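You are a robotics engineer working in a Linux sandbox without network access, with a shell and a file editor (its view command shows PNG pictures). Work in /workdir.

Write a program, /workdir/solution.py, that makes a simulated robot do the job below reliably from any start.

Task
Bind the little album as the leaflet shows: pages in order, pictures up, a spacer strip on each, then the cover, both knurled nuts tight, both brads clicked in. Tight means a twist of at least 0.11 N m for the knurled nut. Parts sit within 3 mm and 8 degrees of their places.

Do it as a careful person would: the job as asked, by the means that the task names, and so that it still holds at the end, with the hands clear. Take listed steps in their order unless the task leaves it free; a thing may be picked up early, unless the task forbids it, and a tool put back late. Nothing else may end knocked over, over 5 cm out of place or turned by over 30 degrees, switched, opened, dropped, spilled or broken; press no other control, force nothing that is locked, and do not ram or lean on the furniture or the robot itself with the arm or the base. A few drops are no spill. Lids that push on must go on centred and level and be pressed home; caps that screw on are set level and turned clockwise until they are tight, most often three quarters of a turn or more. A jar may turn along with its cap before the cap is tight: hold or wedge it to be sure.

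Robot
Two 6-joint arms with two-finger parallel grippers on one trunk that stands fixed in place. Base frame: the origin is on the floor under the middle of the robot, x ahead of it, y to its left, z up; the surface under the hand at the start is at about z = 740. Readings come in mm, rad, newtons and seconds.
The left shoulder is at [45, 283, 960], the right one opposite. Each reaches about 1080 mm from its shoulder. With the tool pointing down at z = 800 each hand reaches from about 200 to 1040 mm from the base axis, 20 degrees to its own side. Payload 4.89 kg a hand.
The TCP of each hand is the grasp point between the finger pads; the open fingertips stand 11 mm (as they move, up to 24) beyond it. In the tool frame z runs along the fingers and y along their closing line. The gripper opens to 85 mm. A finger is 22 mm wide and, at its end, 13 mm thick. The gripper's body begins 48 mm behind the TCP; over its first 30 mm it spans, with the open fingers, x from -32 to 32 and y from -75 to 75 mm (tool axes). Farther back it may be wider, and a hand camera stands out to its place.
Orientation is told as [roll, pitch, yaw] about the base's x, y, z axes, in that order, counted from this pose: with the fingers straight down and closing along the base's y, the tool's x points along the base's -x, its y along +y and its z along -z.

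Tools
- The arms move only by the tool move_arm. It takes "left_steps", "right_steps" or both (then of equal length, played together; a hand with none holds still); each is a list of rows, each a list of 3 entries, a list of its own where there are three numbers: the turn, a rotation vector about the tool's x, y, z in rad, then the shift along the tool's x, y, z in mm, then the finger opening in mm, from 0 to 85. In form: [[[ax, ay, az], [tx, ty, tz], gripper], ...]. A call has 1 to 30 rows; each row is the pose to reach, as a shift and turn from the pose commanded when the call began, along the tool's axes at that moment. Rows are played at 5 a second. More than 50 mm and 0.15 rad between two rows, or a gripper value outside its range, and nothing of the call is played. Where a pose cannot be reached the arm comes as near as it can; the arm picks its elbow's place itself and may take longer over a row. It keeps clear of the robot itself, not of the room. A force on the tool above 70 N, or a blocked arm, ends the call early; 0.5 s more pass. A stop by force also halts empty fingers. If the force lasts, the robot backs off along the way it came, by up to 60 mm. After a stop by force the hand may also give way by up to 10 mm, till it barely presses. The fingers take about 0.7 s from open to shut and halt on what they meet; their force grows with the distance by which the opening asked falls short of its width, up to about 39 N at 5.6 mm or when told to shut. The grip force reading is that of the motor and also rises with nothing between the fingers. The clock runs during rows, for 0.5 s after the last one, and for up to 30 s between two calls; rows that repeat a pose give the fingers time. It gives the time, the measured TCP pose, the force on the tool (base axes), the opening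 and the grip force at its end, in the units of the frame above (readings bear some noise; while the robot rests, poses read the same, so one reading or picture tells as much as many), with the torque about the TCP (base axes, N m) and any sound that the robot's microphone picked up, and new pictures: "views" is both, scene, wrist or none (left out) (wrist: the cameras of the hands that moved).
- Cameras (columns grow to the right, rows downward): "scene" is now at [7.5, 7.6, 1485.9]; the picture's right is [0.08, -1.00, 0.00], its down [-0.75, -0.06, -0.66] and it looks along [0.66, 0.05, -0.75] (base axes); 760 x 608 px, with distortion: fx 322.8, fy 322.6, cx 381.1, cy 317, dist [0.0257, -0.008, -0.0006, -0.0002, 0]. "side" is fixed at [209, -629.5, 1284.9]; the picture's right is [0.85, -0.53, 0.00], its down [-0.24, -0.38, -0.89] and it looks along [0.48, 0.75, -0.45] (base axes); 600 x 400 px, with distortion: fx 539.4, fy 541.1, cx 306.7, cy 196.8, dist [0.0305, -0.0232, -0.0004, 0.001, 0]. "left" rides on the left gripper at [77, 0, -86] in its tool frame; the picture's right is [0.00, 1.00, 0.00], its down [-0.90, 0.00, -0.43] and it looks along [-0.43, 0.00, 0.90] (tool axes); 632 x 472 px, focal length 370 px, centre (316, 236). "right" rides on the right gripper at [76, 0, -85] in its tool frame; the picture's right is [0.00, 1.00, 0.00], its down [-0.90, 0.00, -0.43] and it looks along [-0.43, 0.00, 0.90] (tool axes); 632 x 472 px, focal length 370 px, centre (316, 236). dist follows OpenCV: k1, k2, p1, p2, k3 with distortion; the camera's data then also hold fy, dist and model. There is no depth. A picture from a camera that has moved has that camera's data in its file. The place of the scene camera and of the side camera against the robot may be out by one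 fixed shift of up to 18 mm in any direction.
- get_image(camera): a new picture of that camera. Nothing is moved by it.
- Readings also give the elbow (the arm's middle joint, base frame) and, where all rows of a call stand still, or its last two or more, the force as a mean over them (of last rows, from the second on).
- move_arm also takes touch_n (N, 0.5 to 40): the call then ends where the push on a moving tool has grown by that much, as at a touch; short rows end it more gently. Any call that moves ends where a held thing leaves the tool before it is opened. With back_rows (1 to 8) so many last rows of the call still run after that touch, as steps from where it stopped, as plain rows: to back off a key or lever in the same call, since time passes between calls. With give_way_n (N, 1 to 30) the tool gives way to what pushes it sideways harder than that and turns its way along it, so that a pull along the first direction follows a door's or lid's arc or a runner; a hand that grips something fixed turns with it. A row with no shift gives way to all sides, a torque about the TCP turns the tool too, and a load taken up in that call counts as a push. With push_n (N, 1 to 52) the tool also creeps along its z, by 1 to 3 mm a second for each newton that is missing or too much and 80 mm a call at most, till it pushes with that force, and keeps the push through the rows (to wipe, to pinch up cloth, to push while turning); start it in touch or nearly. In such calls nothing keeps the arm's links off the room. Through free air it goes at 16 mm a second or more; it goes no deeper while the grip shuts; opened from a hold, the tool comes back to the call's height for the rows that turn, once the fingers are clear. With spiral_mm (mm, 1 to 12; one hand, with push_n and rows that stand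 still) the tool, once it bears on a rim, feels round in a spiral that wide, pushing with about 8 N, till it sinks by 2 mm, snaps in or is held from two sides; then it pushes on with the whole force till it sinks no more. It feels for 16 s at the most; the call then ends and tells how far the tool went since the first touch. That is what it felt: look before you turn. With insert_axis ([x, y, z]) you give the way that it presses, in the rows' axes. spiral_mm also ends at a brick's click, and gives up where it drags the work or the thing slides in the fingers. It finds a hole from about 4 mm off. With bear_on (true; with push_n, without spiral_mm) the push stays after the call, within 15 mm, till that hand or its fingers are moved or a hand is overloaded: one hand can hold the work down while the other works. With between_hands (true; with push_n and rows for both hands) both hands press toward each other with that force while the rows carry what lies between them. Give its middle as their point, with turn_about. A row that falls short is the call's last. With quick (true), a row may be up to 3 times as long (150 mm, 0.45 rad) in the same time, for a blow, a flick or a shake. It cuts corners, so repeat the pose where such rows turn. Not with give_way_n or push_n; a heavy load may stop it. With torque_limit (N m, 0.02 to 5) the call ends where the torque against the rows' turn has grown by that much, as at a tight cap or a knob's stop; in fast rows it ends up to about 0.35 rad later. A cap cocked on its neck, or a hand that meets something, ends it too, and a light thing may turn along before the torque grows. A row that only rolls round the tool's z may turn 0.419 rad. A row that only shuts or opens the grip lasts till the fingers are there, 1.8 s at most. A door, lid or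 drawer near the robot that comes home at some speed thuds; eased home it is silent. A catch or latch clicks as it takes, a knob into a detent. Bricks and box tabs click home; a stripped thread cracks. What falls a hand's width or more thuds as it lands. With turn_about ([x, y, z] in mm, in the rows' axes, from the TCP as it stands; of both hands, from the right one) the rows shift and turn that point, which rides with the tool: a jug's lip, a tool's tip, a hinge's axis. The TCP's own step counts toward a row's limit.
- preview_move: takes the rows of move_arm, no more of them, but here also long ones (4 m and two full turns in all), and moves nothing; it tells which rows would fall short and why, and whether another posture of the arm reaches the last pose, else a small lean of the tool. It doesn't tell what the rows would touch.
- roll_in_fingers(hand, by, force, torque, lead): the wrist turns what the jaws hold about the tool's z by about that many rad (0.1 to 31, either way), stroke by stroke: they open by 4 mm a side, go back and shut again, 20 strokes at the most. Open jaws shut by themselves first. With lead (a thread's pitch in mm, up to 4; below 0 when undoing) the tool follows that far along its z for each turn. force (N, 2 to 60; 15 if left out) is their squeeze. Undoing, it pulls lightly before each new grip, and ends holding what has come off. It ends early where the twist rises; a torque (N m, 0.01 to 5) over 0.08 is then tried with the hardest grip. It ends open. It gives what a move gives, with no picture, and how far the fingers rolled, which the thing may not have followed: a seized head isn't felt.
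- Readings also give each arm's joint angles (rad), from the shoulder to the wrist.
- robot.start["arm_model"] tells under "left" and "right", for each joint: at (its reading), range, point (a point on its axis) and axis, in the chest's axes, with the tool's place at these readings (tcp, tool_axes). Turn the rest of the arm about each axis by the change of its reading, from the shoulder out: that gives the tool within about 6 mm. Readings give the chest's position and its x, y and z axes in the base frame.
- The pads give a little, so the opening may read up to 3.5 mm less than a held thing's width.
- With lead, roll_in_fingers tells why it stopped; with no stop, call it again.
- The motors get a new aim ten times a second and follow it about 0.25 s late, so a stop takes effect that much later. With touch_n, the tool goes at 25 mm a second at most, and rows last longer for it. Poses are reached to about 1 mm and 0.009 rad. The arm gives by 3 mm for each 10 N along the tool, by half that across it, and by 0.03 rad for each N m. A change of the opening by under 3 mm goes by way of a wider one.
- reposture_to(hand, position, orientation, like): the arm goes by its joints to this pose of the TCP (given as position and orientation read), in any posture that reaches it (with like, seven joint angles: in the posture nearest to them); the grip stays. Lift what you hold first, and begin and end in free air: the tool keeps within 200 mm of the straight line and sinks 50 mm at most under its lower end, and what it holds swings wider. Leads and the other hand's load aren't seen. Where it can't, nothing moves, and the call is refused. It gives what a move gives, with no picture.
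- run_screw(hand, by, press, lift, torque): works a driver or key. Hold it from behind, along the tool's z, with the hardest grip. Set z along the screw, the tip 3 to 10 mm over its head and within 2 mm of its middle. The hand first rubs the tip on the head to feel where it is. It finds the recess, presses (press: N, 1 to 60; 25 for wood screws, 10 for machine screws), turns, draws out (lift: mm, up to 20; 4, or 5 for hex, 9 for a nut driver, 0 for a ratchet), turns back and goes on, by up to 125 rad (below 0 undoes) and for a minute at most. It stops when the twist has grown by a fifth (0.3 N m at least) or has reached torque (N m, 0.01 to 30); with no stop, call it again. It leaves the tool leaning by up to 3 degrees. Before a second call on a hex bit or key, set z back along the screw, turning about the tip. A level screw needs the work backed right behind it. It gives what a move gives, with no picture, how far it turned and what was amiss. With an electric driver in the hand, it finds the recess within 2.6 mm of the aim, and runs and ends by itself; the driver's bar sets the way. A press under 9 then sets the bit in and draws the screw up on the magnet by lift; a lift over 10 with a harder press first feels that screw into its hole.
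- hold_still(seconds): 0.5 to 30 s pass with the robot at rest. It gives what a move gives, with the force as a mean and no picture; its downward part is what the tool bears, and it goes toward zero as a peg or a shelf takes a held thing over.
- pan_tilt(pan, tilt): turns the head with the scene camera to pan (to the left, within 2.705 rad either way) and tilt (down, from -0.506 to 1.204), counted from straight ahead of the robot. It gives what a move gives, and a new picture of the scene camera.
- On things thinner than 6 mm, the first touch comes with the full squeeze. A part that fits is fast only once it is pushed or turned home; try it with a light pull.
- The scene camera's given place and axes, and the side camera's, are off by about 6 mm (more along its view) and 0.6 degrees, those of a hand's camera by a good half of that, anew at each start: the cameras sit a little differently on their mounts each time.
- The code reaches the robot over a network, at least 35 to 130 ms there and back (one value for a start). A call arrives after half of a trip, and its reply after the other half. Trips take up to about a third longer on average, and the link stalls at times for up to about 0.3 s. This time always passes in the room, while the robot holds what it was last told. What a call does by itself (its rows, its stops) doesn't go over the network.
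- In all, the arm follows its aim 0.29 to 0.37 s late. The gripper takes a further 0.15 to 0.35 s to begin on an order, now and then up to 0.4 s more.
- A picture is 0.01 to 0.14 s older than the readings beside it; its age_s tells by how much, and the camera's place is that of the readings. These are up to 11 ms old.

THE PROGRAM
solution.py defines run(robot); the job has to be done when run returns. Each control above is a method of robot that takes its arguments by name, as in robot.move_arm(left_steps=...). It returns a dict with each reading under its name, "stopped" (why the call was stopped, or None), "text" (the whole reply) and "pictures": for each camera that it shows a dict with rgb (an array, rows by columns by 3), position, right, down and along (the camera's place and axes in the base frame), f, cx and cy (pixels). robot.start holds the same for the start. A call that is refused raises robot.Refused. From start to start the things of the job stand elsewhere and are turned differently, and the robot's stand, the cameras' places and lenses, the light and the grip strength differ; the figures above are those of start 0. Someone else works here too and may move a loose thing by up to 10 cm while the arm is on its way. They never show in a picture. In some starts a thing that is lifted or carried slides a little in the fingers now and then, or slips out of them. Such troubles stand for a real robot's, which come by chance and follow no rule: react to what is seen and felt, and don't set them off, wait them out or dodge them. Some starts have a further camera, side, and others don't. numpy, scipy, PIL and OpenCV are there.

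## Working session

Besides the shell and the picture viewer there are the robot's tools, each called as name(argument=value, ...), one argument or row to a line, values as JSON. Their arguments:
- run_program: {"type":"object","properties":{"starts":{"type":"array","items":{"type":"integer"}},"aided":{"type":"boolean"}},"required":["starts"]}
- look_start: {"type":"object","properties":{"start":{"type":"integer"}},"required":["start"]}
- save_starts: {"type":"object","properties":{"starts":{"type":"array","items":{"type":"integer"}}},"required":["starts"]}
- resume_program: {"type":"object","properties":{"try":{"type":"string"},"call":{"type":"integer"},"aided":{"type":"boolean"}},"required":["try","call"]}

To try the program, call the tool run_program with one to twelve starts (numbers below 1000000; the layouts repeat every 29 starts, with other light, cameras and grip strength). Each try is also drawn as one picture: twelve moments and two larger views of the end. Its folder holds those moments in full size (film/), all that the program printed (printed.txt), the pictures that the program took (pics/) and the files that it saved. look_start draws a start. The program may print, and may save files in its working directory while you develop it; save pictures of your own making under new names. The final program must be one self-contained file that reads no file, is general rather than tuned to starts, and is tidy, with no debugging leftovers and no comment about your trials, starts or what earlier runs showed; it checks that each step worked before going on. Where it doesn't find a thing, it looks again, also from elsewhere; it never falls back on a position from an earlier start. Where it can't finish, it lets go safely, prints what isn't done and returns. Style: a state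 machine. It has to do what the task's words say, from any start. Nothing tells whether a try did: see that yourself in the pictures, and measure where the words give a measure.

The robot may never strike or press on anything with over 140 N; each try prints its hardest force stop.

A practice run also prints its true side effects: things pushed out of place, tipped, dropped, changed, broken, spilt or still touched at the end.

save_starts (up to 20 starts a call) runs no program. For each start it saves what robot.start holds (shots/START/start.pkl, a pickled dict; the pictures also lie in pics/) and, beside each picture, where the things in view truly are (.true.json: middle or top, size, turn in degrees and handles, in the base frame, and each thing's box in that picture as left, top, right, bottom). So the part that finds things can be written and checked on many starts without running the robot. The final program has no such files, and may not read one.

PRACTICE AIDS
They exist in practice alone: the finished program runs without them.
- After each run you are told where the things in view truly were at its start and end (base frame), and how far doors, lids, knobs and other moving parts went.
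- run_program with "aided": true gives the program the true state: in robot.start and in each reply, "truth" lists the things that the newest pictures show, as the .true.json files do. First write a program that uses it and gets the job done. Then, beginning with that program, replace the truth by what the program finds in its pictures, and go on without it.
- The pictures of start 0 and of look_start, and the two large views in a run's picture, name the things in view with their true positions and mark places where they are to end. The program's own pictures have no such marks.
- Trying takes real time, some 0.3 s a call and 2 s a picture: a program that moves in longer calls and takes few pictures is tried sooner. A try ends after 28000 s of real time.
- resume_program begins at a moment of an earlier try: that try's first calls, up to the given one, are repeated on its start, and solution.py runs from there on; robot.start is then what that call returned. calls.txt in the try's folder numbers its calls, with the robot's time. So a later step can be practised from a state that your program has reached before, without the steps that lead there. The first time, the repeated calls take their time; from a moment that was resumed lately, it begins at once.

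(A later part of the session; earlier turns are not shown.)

```bash
cd /workdir; ls; ls dev tmp runs; cat dev/lib0.py; cat dev/vis0.py
```

```text
dev
pics
runs
shots
solution.py
start0
tmp
dev:
e1.py
e2.py
e3.py
e4.py
e5.py
e6.py
e7.py
lib0.py
lm.py
mont.py
vis0.py

runs:
003_start0
004_start0
005_start0
005_start4
006_start0
006_start4
007_start0
008_start0
009_start23
010_start23
011_start23

tmp:
a.py
b.py
c.py
c0left.png
c4left.png
c4right.png
d.py
e.py
m.png
m2.png
summ.py
summ.txt
summ2.py
import math, pickle
import numpy as np, cv2
from scipy.spatial.transform import Rotation as Rot
R0=np.diag([-1.,1.,-1.])
def rpy(r=0,p=0,y=0): return Rot.from_euler('xyz',[r,p,y]).as_matrix()@R0
def yp(y=0,p=0,r=0): return rpy(r,p,y)
def torpy(R): return Rot.from_matrix(R@R0).as_euler('xyz')
LOG=[]
_f=open('log.txt','w')
def print(*a): _f.write(' '.join(str(x) for x in a)+'\n'); _f.flush()
np.set_printoptions(suppress=True,linewidth=200)
def tip(w): return float(np.interp(w,[0,8,16,23,30,40,56,70,85],[23.9,24.3,24.3,24.0,23.4,22.4,19.8,16.0,10.8]))
class Arm:
    def __init__(s,robot,side):
        s.robot=robot; s.side=side; s.take(robot.start); s.grip=min(85.,max(0.,s.width)); s.cp=s.p.copy(); s.cR=s.R.copy()
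    def take(s,r):
        s.r=r; s.p=np.array(r[s.side+'_position'],float); s.R=rpy(*r[s.side+'_orientation'])
        s.width=r[s.side+'_grip_width']; s.F=np.array(r[s.side+'_wrist_force']); s.T=np.array(r[s.side+'_wrist_torque'])
    def rows(s,p,R,grip,step=40,rstep=0.14,hold=0):
        d=s.cR.T@(np.array(p,float)-s.cp); rv=Rot.from_matrix(s.cR.T@R).as_rotvec()
        n=max(1,int(math.ceil(np.linalg.norm(d)/step)),int(math.ceil(np.linalg.norm(rv)/rstep)))
        rows=[[(rv*k/n).tolist(),(d*k/n).tolist(),float(grip)] for k in range(1,n+1)]
        return rows+[rows[-1]]*hold
    def go(s,p=None,R=None,grip=None,step=40,rstep=0.14,hold=0,quiet=False,**kw):
        p=s.cp if p is None else np.array(p,float); R=s.cR if R is None else R
        if grip is not None: s.grip=grip
        while True:
            rows=s.rows(p,R,s.grip,step,rstep,hold); last=len(rows)<=30
            if not last: rows=rows[:25]
            r=s.robot.move_arm(**{s.side+'_steps':rows},**kw); s.take(r)
            d=s.cR@np.array(rows[-1][1]); rv=np.array(rows[-1][0]); f=1.
            if r['stopped'] and np.linalg.norm(d)>0.1: f=np.clip((s.p-s.cp)@d/(d@d),-1,1)
            s.cp=s.cp+d*f; s.cR=s.cR@Rot.from_rotvec(rv*f).as_matrix()
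            if np.linalg.norm(s.F)<3:
                s.cp=s.p+np.clip(s.cp-s.p,-0.7,0.7); s.cR=Rot.from_rotvec(np.clip(Rot.from_matrix(s.cR@s.R.T).as_rotvec(),-0.004,0.004)).as_matrix()@s.R
            if last or r['stopped']: break
        if not quiet: print(s.side[0],np.round(p,1),np.round(torpy(R),3),s.grip,kw or '','err',np.round(s.p-s.cp,1),np.round(Rot.from_matrix(s.R@s.cR.T).as_rotvec()*1000).astype(int),'z',s.p[2],'w',s.width,'gf',r[s.side+'_grip_force'],'F',s.F,'T',s.T,'t',r['time_s'],(r['stopped'] or '')[:70],r.get('sound',''))
        return r
    def exact(s,p,R,tol=0.25,n=5,**kw):
        p=np.array(p,float); s.go(p,R,hold=1,**kw)
        for k in range(n):
            e=p-s.p; print('   exact',k,np.round(e,1),np.round(Rot.from_matrix(R@s.R.T).as_rotvec()*1000))
            if np.hypot(e[0],e[1])<tol and abs(e[2])<2*tol: break
            s.go(s.cp+e*0.8,R,hold=1,quiet=True)
    def raw(s,name,**kw):
        r=getattr(s.robot,name)(**kw); s.take(r); s.cp=s.p.copy(); s.cR=s.R.copy()
        print('  RAW',name,{k:v for k,v in kw.items() if 'steps' not in k},s.p,r[s.side+'_orientation'],'w',s.width,'F',s.F,'T',s.T,r['time_s'],[l for l in r['text'].split('\n') if not l.startswith(('left','right','chest','head','time','truth'))])
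        return r
    def still(s,n=2,**kw): return s.raw('move_arm',**{s.side+'_steps':[[[0,0,0],[0,0,0],s.grip]]*n},**kw)
    def pic(s,tag=''):
        r=s.robot.move_arm(**{s.side+'_steps':[[[0,0,0],[0,0,0],float(s.grip)]]},views='wrist'); s.take(r)
        LOG.append(dict(tag=tag,side=s.side,pic=r['pictures'][s.side],p=s.p,R=s.R,cp=s.cp,cR=s.cR,width=s.width,q=r[s.side+'_joint angles'],truth=r.get('truth')))
        return r['pictures'][s.side]
    def look(s,target,dist,R,tag='',**kw):
        along=R@np.array([-0.43,0,0.9028]); cam=np.array(target,float)-along*dist
        s.go(cam-R@np.array([77,0,-86.]),R,**kw)
        return s.pic(tag)
def truth_B(robot):
    p=[t for t in robot.start['truth'] if t['name']=='purple page'] if isinstance(robot.start['truth'],list) else None
    return np.array(p[0]['centre'])+[32,-152,-12]
def dump(): pickle.dump(LOG,open('log.pkl','wb'))
import numpy as np, cv2, math
from scipy.spatial.transform import Rotation
from scipy.optimize import least_squares
def pose(R=None,p=(0,0,0)):
    T=np.eye(4); T[:3,3]=p
    if R is not None: T[:3,:3]=R
    return T
def turn(v): return Rotation.from_rotvec(v).as_matrix()
def nudge(v): return pose(turn(np.asarray(v[3:6])/100.),v[:3])
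def apply(T,P): return np.asarray(P,float)@T[:3,:3].T+T[:3,3]
inv=np.linalg.inv
class View:
    def __init__(s,pic,mount=np.eye(4)):
        s.rgb=pic['rgb']; s.img=cv2.GaussianBlur(pic['rgb'].astype(np.float32),(0,0),0.6)
        ax=Rotation.from_matrix(np.c_[pic['right'],pic['down'],pic['along']]).as_matrix()
        s.given=pose(ax,pic['position']); s.T=s.given@mount; s.f=pic['f']; s.c=np.array([pic['cx']-0.5,pic['cy']-0.5])
        h,w=s.rgb.shape[:2]; s.free=np.ones((h,w),bool); s.free[295:,:200]=False; s.free[295:,430:]=False
    def project(s,P,T=None):
        T=s.T if T is None else T
        q=(np.asarray(P,float)-T[:3,3])@T[:3,:3]
        return q[...,:2]/q[...,2:]*s.f+s.c
    def sample(s,uv):
        uv=uv.astype(np.float32)
        return cv2.remap(s.img,uv[...,0],uv[...,1],cv2.INTER_LINEAR,borderMode=cv2.BORDER_REPLICATE)
    def sees(s,uv):
        h,w=s.free.shape; u,v=np.round(uv[...,0]).astype(int),np.round(uv[...,1]).astype(int)
        ok=(u>3)&(u<w-4)&(v>3)&(v<h-4)
        return ok&s.free[np.clip(v,0,h-1),np.clip(u,0,w-1)]
def ring(x,y,z,r,n=14,sign=1):
    a=np.arange(n)*2*np.pi/n; N=np.c_[np.cos(a),np.sin(a),0*a]
    return np.c_[N*r+[x,y,z],N*sign]
def rect(x,y,z,lx,ly,corner=3.,step=3.,sign=1):
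    out=[]
    for ax,half,other in((0,lx/2,ly/2),(1,ly/2,lx/2)):
        t=np.linspace(-other+corner,other-corner,max(2,int(round((other-corner)*2/step))))
        for sg in(-1,1):
            o=np.zeros((len(t),6)); o[:,ax]=sg*half; o[:,1-ax]=t; o[:,3+ax]=sg*sign; o[:,:3]+=[x,y,z]; out.append(o)
    return np.vstack(out)
def find_edges(view,T,outline,reach,camT=None):
    P=apply(T,outline[:,:3]); N=outline[:,3:6]@T[:3,:3].T; Tn=np.cross(T[:3,2],N)
    uv=view.project(P,camT); t=view.project(P+0.3*Tn,camT)-uv; t/=np.linalg.norm(t,axis=1)[:,None]
    n=np.c_[t[:,1],-t[:,0]]; n*=np.sign(((view.project(P+0.3*N,camT)-uv)*n).sum(1))[:,None]
    vis=view.sees(uv+n*2)&view.sees(uv-n*2)
    if vis.sum()<4: return vis,uv,n,np.zeros(len(P))
    s=np.arange(-reach-2.5,reach+2.51,0.5)
    prof=view.sample(uv[:,None]+n[:,None]*s[None,:,None])
    face=np.median(view.sample((uv-n*(reach+1.5))[vis][None])[0],0) if reach<3 else np.median(view.sample(view.project(P-2.5*N,camT)[vis][None])[0],0)
    d=np.linalg.norm(prof-face,axis=2)
    g=np.linalg.norm(prof[:,6:-2]-prof[:,2:-6],axis=2)
    g=np.linalg.norm(prof[:,5:-3]-prof[:,3:-5],axis=2)
    rise=d[:,7:-1]-d[:,1:-7]
    like=1/(1+(d[:,:-8]/(0.3*np.linalg.norm(face)+10))**2)
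    ss=s[4:-4]
    peak=np.zeros_like(g,bool); peak[:,1:-1]=(g[:,1:-1]>=g[:,:-2])&(g[:,1:-1]>g[:,2:])
    sc=np.where(peak&(rise>0),g*like,0)/(1+(ss/(1.5*reach))**2)
    k=np.clip(sc.argmax(1),1,len(ss)-2); i=np.arange(len(P))
    a,b,c=g[i,k-1],g[i,k],g[i,k+1]
    off=ss[k]+0.25*np.clip((a-c)/np.minimum(a-2*b+c,-1e-6),-1,1)
    w=np.where(vis&(sc[i,k]>3),np.minimum(sc[i,k]/15,1),0)
    return vis,uv+n*off[:,None],n,w
def fit(place,x0,reaches,prior=None):
    """place(x) -> list of (view, camT, T, outline)"""
    x=np.array(x0,float)
    for reach in reaches:
        found=[find_edges(v,T,o,reach,C) for v,C,T,o in place(x)]
        def res(y):
            return np.concatenate([(((v.project(apply(T,o[:,:3]),C)-f[1])*f[2]).sum(1)*f[3])[f[3]>0] for (v,C,T,o),f in zip(place(y),found)])
        def full(y): return res(y) if prior is None else np.r_[res(y),(y-x0)/prior*0.3]
        x=least_squares(full,x,loss='cauchy',f_scale=max(0.25,reach/6),max_nfev=12,diff_step=None).x
    r=res(x)
    return x,r,found
```

```bash
cd /workdir; cat dev/e7.py; cat tmp/b.py; cat tmp/c.py; cat tmp/summ2.py; cat dev/mont.py dev/lm.py
```

```text
def insert(A,xy,R,low,zfinal,w):
    A.go([*xy,812+low],R); A.exact([*xy,812+low],R,tol=0.6,n=2)
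    for k in range(4):
        r=A.go([*A.cp[:2],zfinal+low-3],step=3,touch_n=4)
        h=A.p[2]-low; print('  bottom at',round(h,1),'want',zfinal)
        if h<zfinal+4: break
        A.still(push_n=6,spiral_mm=3)
        if A.p[2]-low<zfinal+4: break
    A.go(grip=w+8); A.go([*A.cp[:2],860])
def run(robot):
    L=Arm(robot,'left'); A=Arm(robot,'right')
    B=np.array([683.,5,749]); Y=rpy(0,0,-np.pi/2)
    try:
        A.go([450,-480,1000],rpy())
        z=754.5
        for k,(px,py) in enumerate([(-32,295),(-135,152),(71,152),(-135,295),(-32,152),(71,295)]):
            P=B+[px,py,9]; print('PAGE',k)
            L.go(P+[0,0,100],Y,grip=68)
            L.exact(P+[0,0,tip(56)-0.5],Y,tol=0.6,n=2)
            L.go(grip=48); d=L.p-P
            L.go(P+[0,0,100])
            insert(L,B[:2]+d[:2],Y,d[2],z,56); z+=7
        L.pic('stack'); L.go([450,480,1000],Y)
        for N,sy in ((np.array([792.,-125,749]),-36),(np.array([652.,-261,749]),36)):
            Y=rpy(); print('NUT')
            A.go(N+[0,0,110],Y,grip=36)
            A.exact(N+[0,0,tip(23)+3],Y,tol=0.6,n=2); A.pic('pre')
            A.go(grip=14); A.pic('held0'); d=A.p-N; low=d[2]
            A.go([*A.cp[:2],860])
            P=B+[20,sy,58+3+low]+[d[0],0,0]
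            A.go([*P[:2],860]); A.exact(P,Y,tol=0.6,n=2); A.pic('held')
            A.go(P+[0,0,-16],step=1.5,touch_n=3); print('bottom',A.p[2]-low); A.pic('on')
            A.still(push_n=5,spiral_mm=2); print('bottom',A.p[2]-low); A.pic('spiral')
            if sy<0:
                for k in range(2):
                    A.raw('move_arm',right_steps=[[[0,0,0.2*i],[0,0,0],14] for i in range(1,6)],push_n=4); print('bottom',A.p[2]-low)
                A.pic('turned')
                A.raw('move_arm',right_steps=[[[0,0,0],[0,0,-0.3*i],14] for i in range(1,8)],touch_n=3); print('bottom',A.p[2]-low)
                A.go(grip=32); A.go(R=Y); A.pic('open')
            for k in range(8):
                r=A.raw('roll_in_fingers',hand='right',by=6.28,force=15,torque=0.2,lead=1.5); A.grip=min(85,A.width); A.pic('rolled')
                if r['stopped'] or 'stopped' in r['text']: break
            A.go([*A.cp[:2],860]); A.go(R=Y); A.pic('after')
        for N,yaw,sy in ((np.array([664.,-405,740]),0,-41),(np.array([799.,-320,749]),np.radians(35),41)):
            Y=rpy(0,0,yaw); print('BRAD')
            A.go(N+[0,0,110],Y,grip=32)
            A.exact(N+[0,0,tip(18)+7],Y,tol=0.6,n=2); A.pic('pre')
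            A.go(grip=10); A.pic('held0'); d=Y.T@(A.p-N); d[1]=0; low=-d[2]
            A.go([*A.cp[:2],860]); Y=rpy(0,0,np.radians(-30 if sy<0 else 30))
            P=B+[-14,sy,46+4]+Y@d
            A.go([*P[:2],860],Y); A.pic('held'); A.exact(P,Y,tol=0.6,n=2); A.pic('held')
            A.go(P+[0,0,-12],step=1.5,touch_n=3); print('bottom',A.p[2]-low); A.pic('on')
            A.still(push_n=10,spiral_mm=3); print('bottom',A.p[2]-low); A.pic('spiral')
            A.still(push_n=25); print('bottom',A.p[2]-low); A.pic('push')
            A.raw('move_arm',right_steps=[[[0,0,0],[0,0,-0.5*i],10] for i in range(1,20)],touch_n=4); print('bottom',A.p[2]-low)
            A.go(grip=26); A.go([*A.cp[:2],860]); A.pic('after')
    finally: dump()
import sys; sys.path.insert(0,'dev')
from vis0 import *
import pickle,time
np.set_printoptions(suppress=True,linewidth=200,precision=2)
for s,B,side in ((0,[733,105,749],'left'),(4,[633,-95,749],'left'),(4,[633,-95,749],'right')):
    L=[e for e in pickle.load(open(f'runs/006_start{s}/log.pkl','rb')) if e['side']==side]
    V=[View(e['pic']) for e in L]; V=V[2:]+V[:2]
    def place(x):
        M=nudge(x[:6]); J=pose(None,B)@nudge(x[6:12]); out=[]
        d=x[12:]
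        fr=np.vstack([rect(0,0,0,77+d[0],131+d[1],3)[:,:],rect(0,0,0,57+d[2],111+d[3],4,sign=-1)]) if 0 else None
        a=rect(0,0,5,77,131,3); a[:,:3]+=a[:,3:]*[d[0]/2,d[1]/2,0]
        b=rect(0,0,5,57,111,4,sign=-1); b[:,:3]-=b[:,3:]*[d[2]/2,d[3]/2,0]
        pg=[]
        for k,(px,py) in enumerate(((-32,152),(71,152),(-135,152))):
            Tp=pose(None,np.add(B,[px,py,9]))@nudge([*x[24+4*k:27+4*k],0,0,x[27+4*k]])
            c=rect(0,0,3,56,110,6); c[:,:3]+=c[:,3:]*[d[4]/2,d[5]/2,0]
            h=np.vstack([ring(20+d[6],sg*(36+d[7]),3,3.2+d[8],sign=-1) for sg in(-1,1)])
            pg.append((Tp,np.vstack([c,h])))
        for v in V:
            out.append((v,v.given@M,J,np.vstack([a,b])))
            out+=[(v,v.given@M,T,o) for T,o in pg]
        return out
    t=time.time()
    x,r,found=fit(place,np.zeros(36),(10,8,5,3,2,2),prior=np.full(36,10.))
    print(s,side,'mount',x[:6],'jig',x[6:12],'dims',x[12:21],'pages',x[24:],'n',len(r),'mad',np.median(abs(r)),time.time()-t)
    ims=[cv2.resize(v.rgb[:,:,::-1],None,fx=2,fy=2) for v in V]
    for (v,C,T,o),f in zip(place(x),found):
        uv=v.project(apply(T,o[:,:3]),C); im=ims[V.index(v)]
        e=((uv-f[1])*f[2]).sum(1)
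        for p,w,ee in zip(uv,f[3],e):
            if w>0: cv2.circle(im,tuple(np.round(p*2+0.5).astype(int)),1,(0,255,0) if abs(ee)<0.4 else (0,0,255),-1)
    cv2.imwrite(f'tmp/c{s}{side}.png',np.hstack([ims[1][:700,200:1200],ims[2][:700,200:1200]]))
import sys; sys.path.insert(0,'dev')
from vis0 import *
import pickle,time,itertools
np.set_printoptions(suppress=True,linewidth=200,precision=2)
def tip(w): return float(np.interp(w,[0,8,16,23,30,40,56,70,85],[23.9,24.3,24.3,24.0,23.4,22.4,19.8,16.0,10.8]))
L=pickle.load(open('runs/007_start0/log.pkl','rb'))
M=nudge([-2.62,-1.37,4.85,-0.74,-0.35,-0.14])
def box(x,y,z): return np.array(list(itertools.product(x,y,z)),float)
def mask(v,e):
    Tt=pose(e['R'],e['p']); w=e['width']; t=tip(w); m=np.zeros(v.free.shape,np.uint8); polys=[]
    for sg in(-1,1):
        h=w/2
        for b in (box((-11.3,11.3),(sg*h,sg*(h+8)),(t,t-38)).tolist()+box((-11.3,11.3),(sg*(h+14),),(t-12,t-38)).tolist(),
                  box((-14,14),(sg*(h+6),sg*(h+28)),(t-30,t-45)).tolist()+box((-19.5,19.5),(sg*(h*0.5+4),sg*(h*0.6+48)),(-48,-36)).tolist()):
            uv=v.project(apply(Tt,b)); polys.append(cv2.convexHull(uv.round().astype(np.int32)))
            cv2.fillConvexPoly(m,polys[-1],1)
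    v.free=cv2.dilate(m,np.ones((5,5),np.uint8))==0
    return polys
ims=[]
for i,e in enumerate(L):
    v=View(e['pic'],M); polys=mask(v,e); Tt=pose(e['R'],e['p'])
    im=v.rgb[:,:,::-1].copy(); cv2.polylines(im,polys,True,(0,255,255),1)
    if e['tag'] in('held0','held','in','down'):
        page=e['width']>40
        if page: o=np.vstack([rect(0,0,3.2,56,110,5)]+[ring(20,s*36,3.2,3.2,sign=-1) for s in(-1,1)])
        else: o=np.vstack([rect(0,0,4,16,110,4)]+[ring(0,s*36,4,3.2,sign=-1) for s in(-1,1)])
        G=pose(np.array([[0,-1,0],[-1,0,0],[0,0,-1.]]) if 0 else np.array([[0,1,0],[1,0,0],[0,0,-1.]]),[0,0,tip(e['width'])+(-1 if page else 0.5)])
        x,r,f=fit(lambda x:[(v,None,Tt@G@nudge(x),o)],np.zeros(6),(10,6,3,2,2),prior=np.array([5,5,5,10,10,10.]))
        T=Tt@G@nudge(x); hs=apply(T,[[20*page,s*36,0] for s in(-1,1)])
        print(i,e['tag'],x,'mad',np.median(abs(r)).round(2),len(r),'holes',(hs-[753.2,105.5,0]).ravel())
        for p,w in zip(v.project(apply(T,o[:,:3])),f[0][3]):
            if w>0: cv2.circle(im,tuple(np.round(p).astype(int)),1,(0,255,0),-1)
    if i in(0,2,6,8,10,11): ims.append(im)
cv2.imwrite('tmp/m.png',np.vstack([np.hstack(ims[:3]),np.hstack(ims[3:])]))
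import json,pickle,glob,numpy as np
for s in range(29):
    th={}
    for f in glob.glob(f'shots/{s}/pics/*.true.json'):
        for t in json.load(open(f))['things']:
            th[(t['name'],tuple(t['centre']))]=t
    p=[t for t in th.values() if t['name']=='purple page'][0]
    B=np.array(p['centre'][:2])+[32,-152]
    pg={t['name'][:3]:(tuple(int(v) for v in np.array(t['centre'][:2])-B),t['yaw']) for t in th.values() if 'page' in t['name'] or 'cover' in t['name']}
    print('==',s,'back',B, pg if s<2 else set(v[1] for v in pg.values()), [pg[k][0] for k in ('red','yel','blu','gre','fro')]==[(-32,295),(-135,152),(71,152),(-135,295),(71,295)])
    for nm in ('spacer strip','knurled nut','daisy brad'):
        print('   ',nm[:6],' | '.join('%d,%d z%d y%d t%d'%(*(np.array(t['centre'][:2])-B),t['centre'][2],t['yaw'],t['tilt']) for t in th.values() if t['name']==nm))
    o=[t for t in th.values() if not any(k in t['name'] for k in ('page','cover','strip','nut','brad','board'))]
    if o: print(o)
import sys,cv2,numpy as np,glob
# usage: mont.py out cols scale files...
out,cols,sc=sys.argv[1],int(sys.argv[2]),float(sys.argv[3]); fs=sys.argv[4:]
ims=[]
for f in fs:
    crop=None
    if ':' in f: f,c=f.split(':'); crop=[int(x) for x in c.split(',')]
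    im=cv2.imread(f)
    if crop: im=im[crop[1]:crop[3],crop[0]:crop[2]]
    im=cv2.resize(im,None,fx=sc,fy=sc,interpolation=cv2.INTER_CUBIC if sc>1 else cv2.INTER_AREA)
    cv2.putText(im,f.split('/')[-1][:-4],(3,12),0,0.45,(0,0,255),1)
    ims.append(im)
h=max(i.shape[0] for i in ims);w=max(i.shape[1] for i in ims)
n=(len(ims)+cols-1)//cols
M=np.zeros((n*h,cols*w,3),np.uint8)
for k,i in enumerate(ims): M[k//cols*h:k//cols*h+i.shape[0],k%cols*w:k%cols*w+i.shape[1]]=i
cv2.imwrite(out,M)
import sys,pickle,cv2,numpy as np
# usage: lm.py run cols scale crop(or -) idx...
L=pickle.load(open(sys.argv[1]+'/log.pkl','rb')); cols=int(sys.argv[2]); sc=float(sys.argv[3])
crop=None if sys.argv[4]=='-' else [int(x) for x in sys.argv[4].split(',')]
idx=[int(a) for a in sys.argv[5:]] or range(len(L)); ims=[]
for i in idx:
    im=L[i]['pic']['rgb'][:,:,::-1].copy()
    if crop: im=im[crop[1]:crop[3],crop[0]:crop[2]]
    im=cv2.resize(im,None,fx=sc,fy=sc,interpolation=cv2.INTER_CUBIC if sc>1 else cv2.INTER_AREA)
    cv2.putText(im,f"{i} {L[i]['side'][0]} {L[i]['tag']}",(3,14),0,0.5,(0,0,255),1); ims.append(im)
h=max(i.shape[0] for i in ims);w=max(i.shape[1] for i in ims); n=(len(ims)+cols-1)//cols
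M=np.zeros((n*h,cols*w,3),np.uint8)
for k,i in enumerate(ims): M[k//cols*h:k//cols*h+i.shape[0],k%cols*w:k%cols*w+i.shape[1]]=i
cv2.imwrite('tmp/m.png',M)
```

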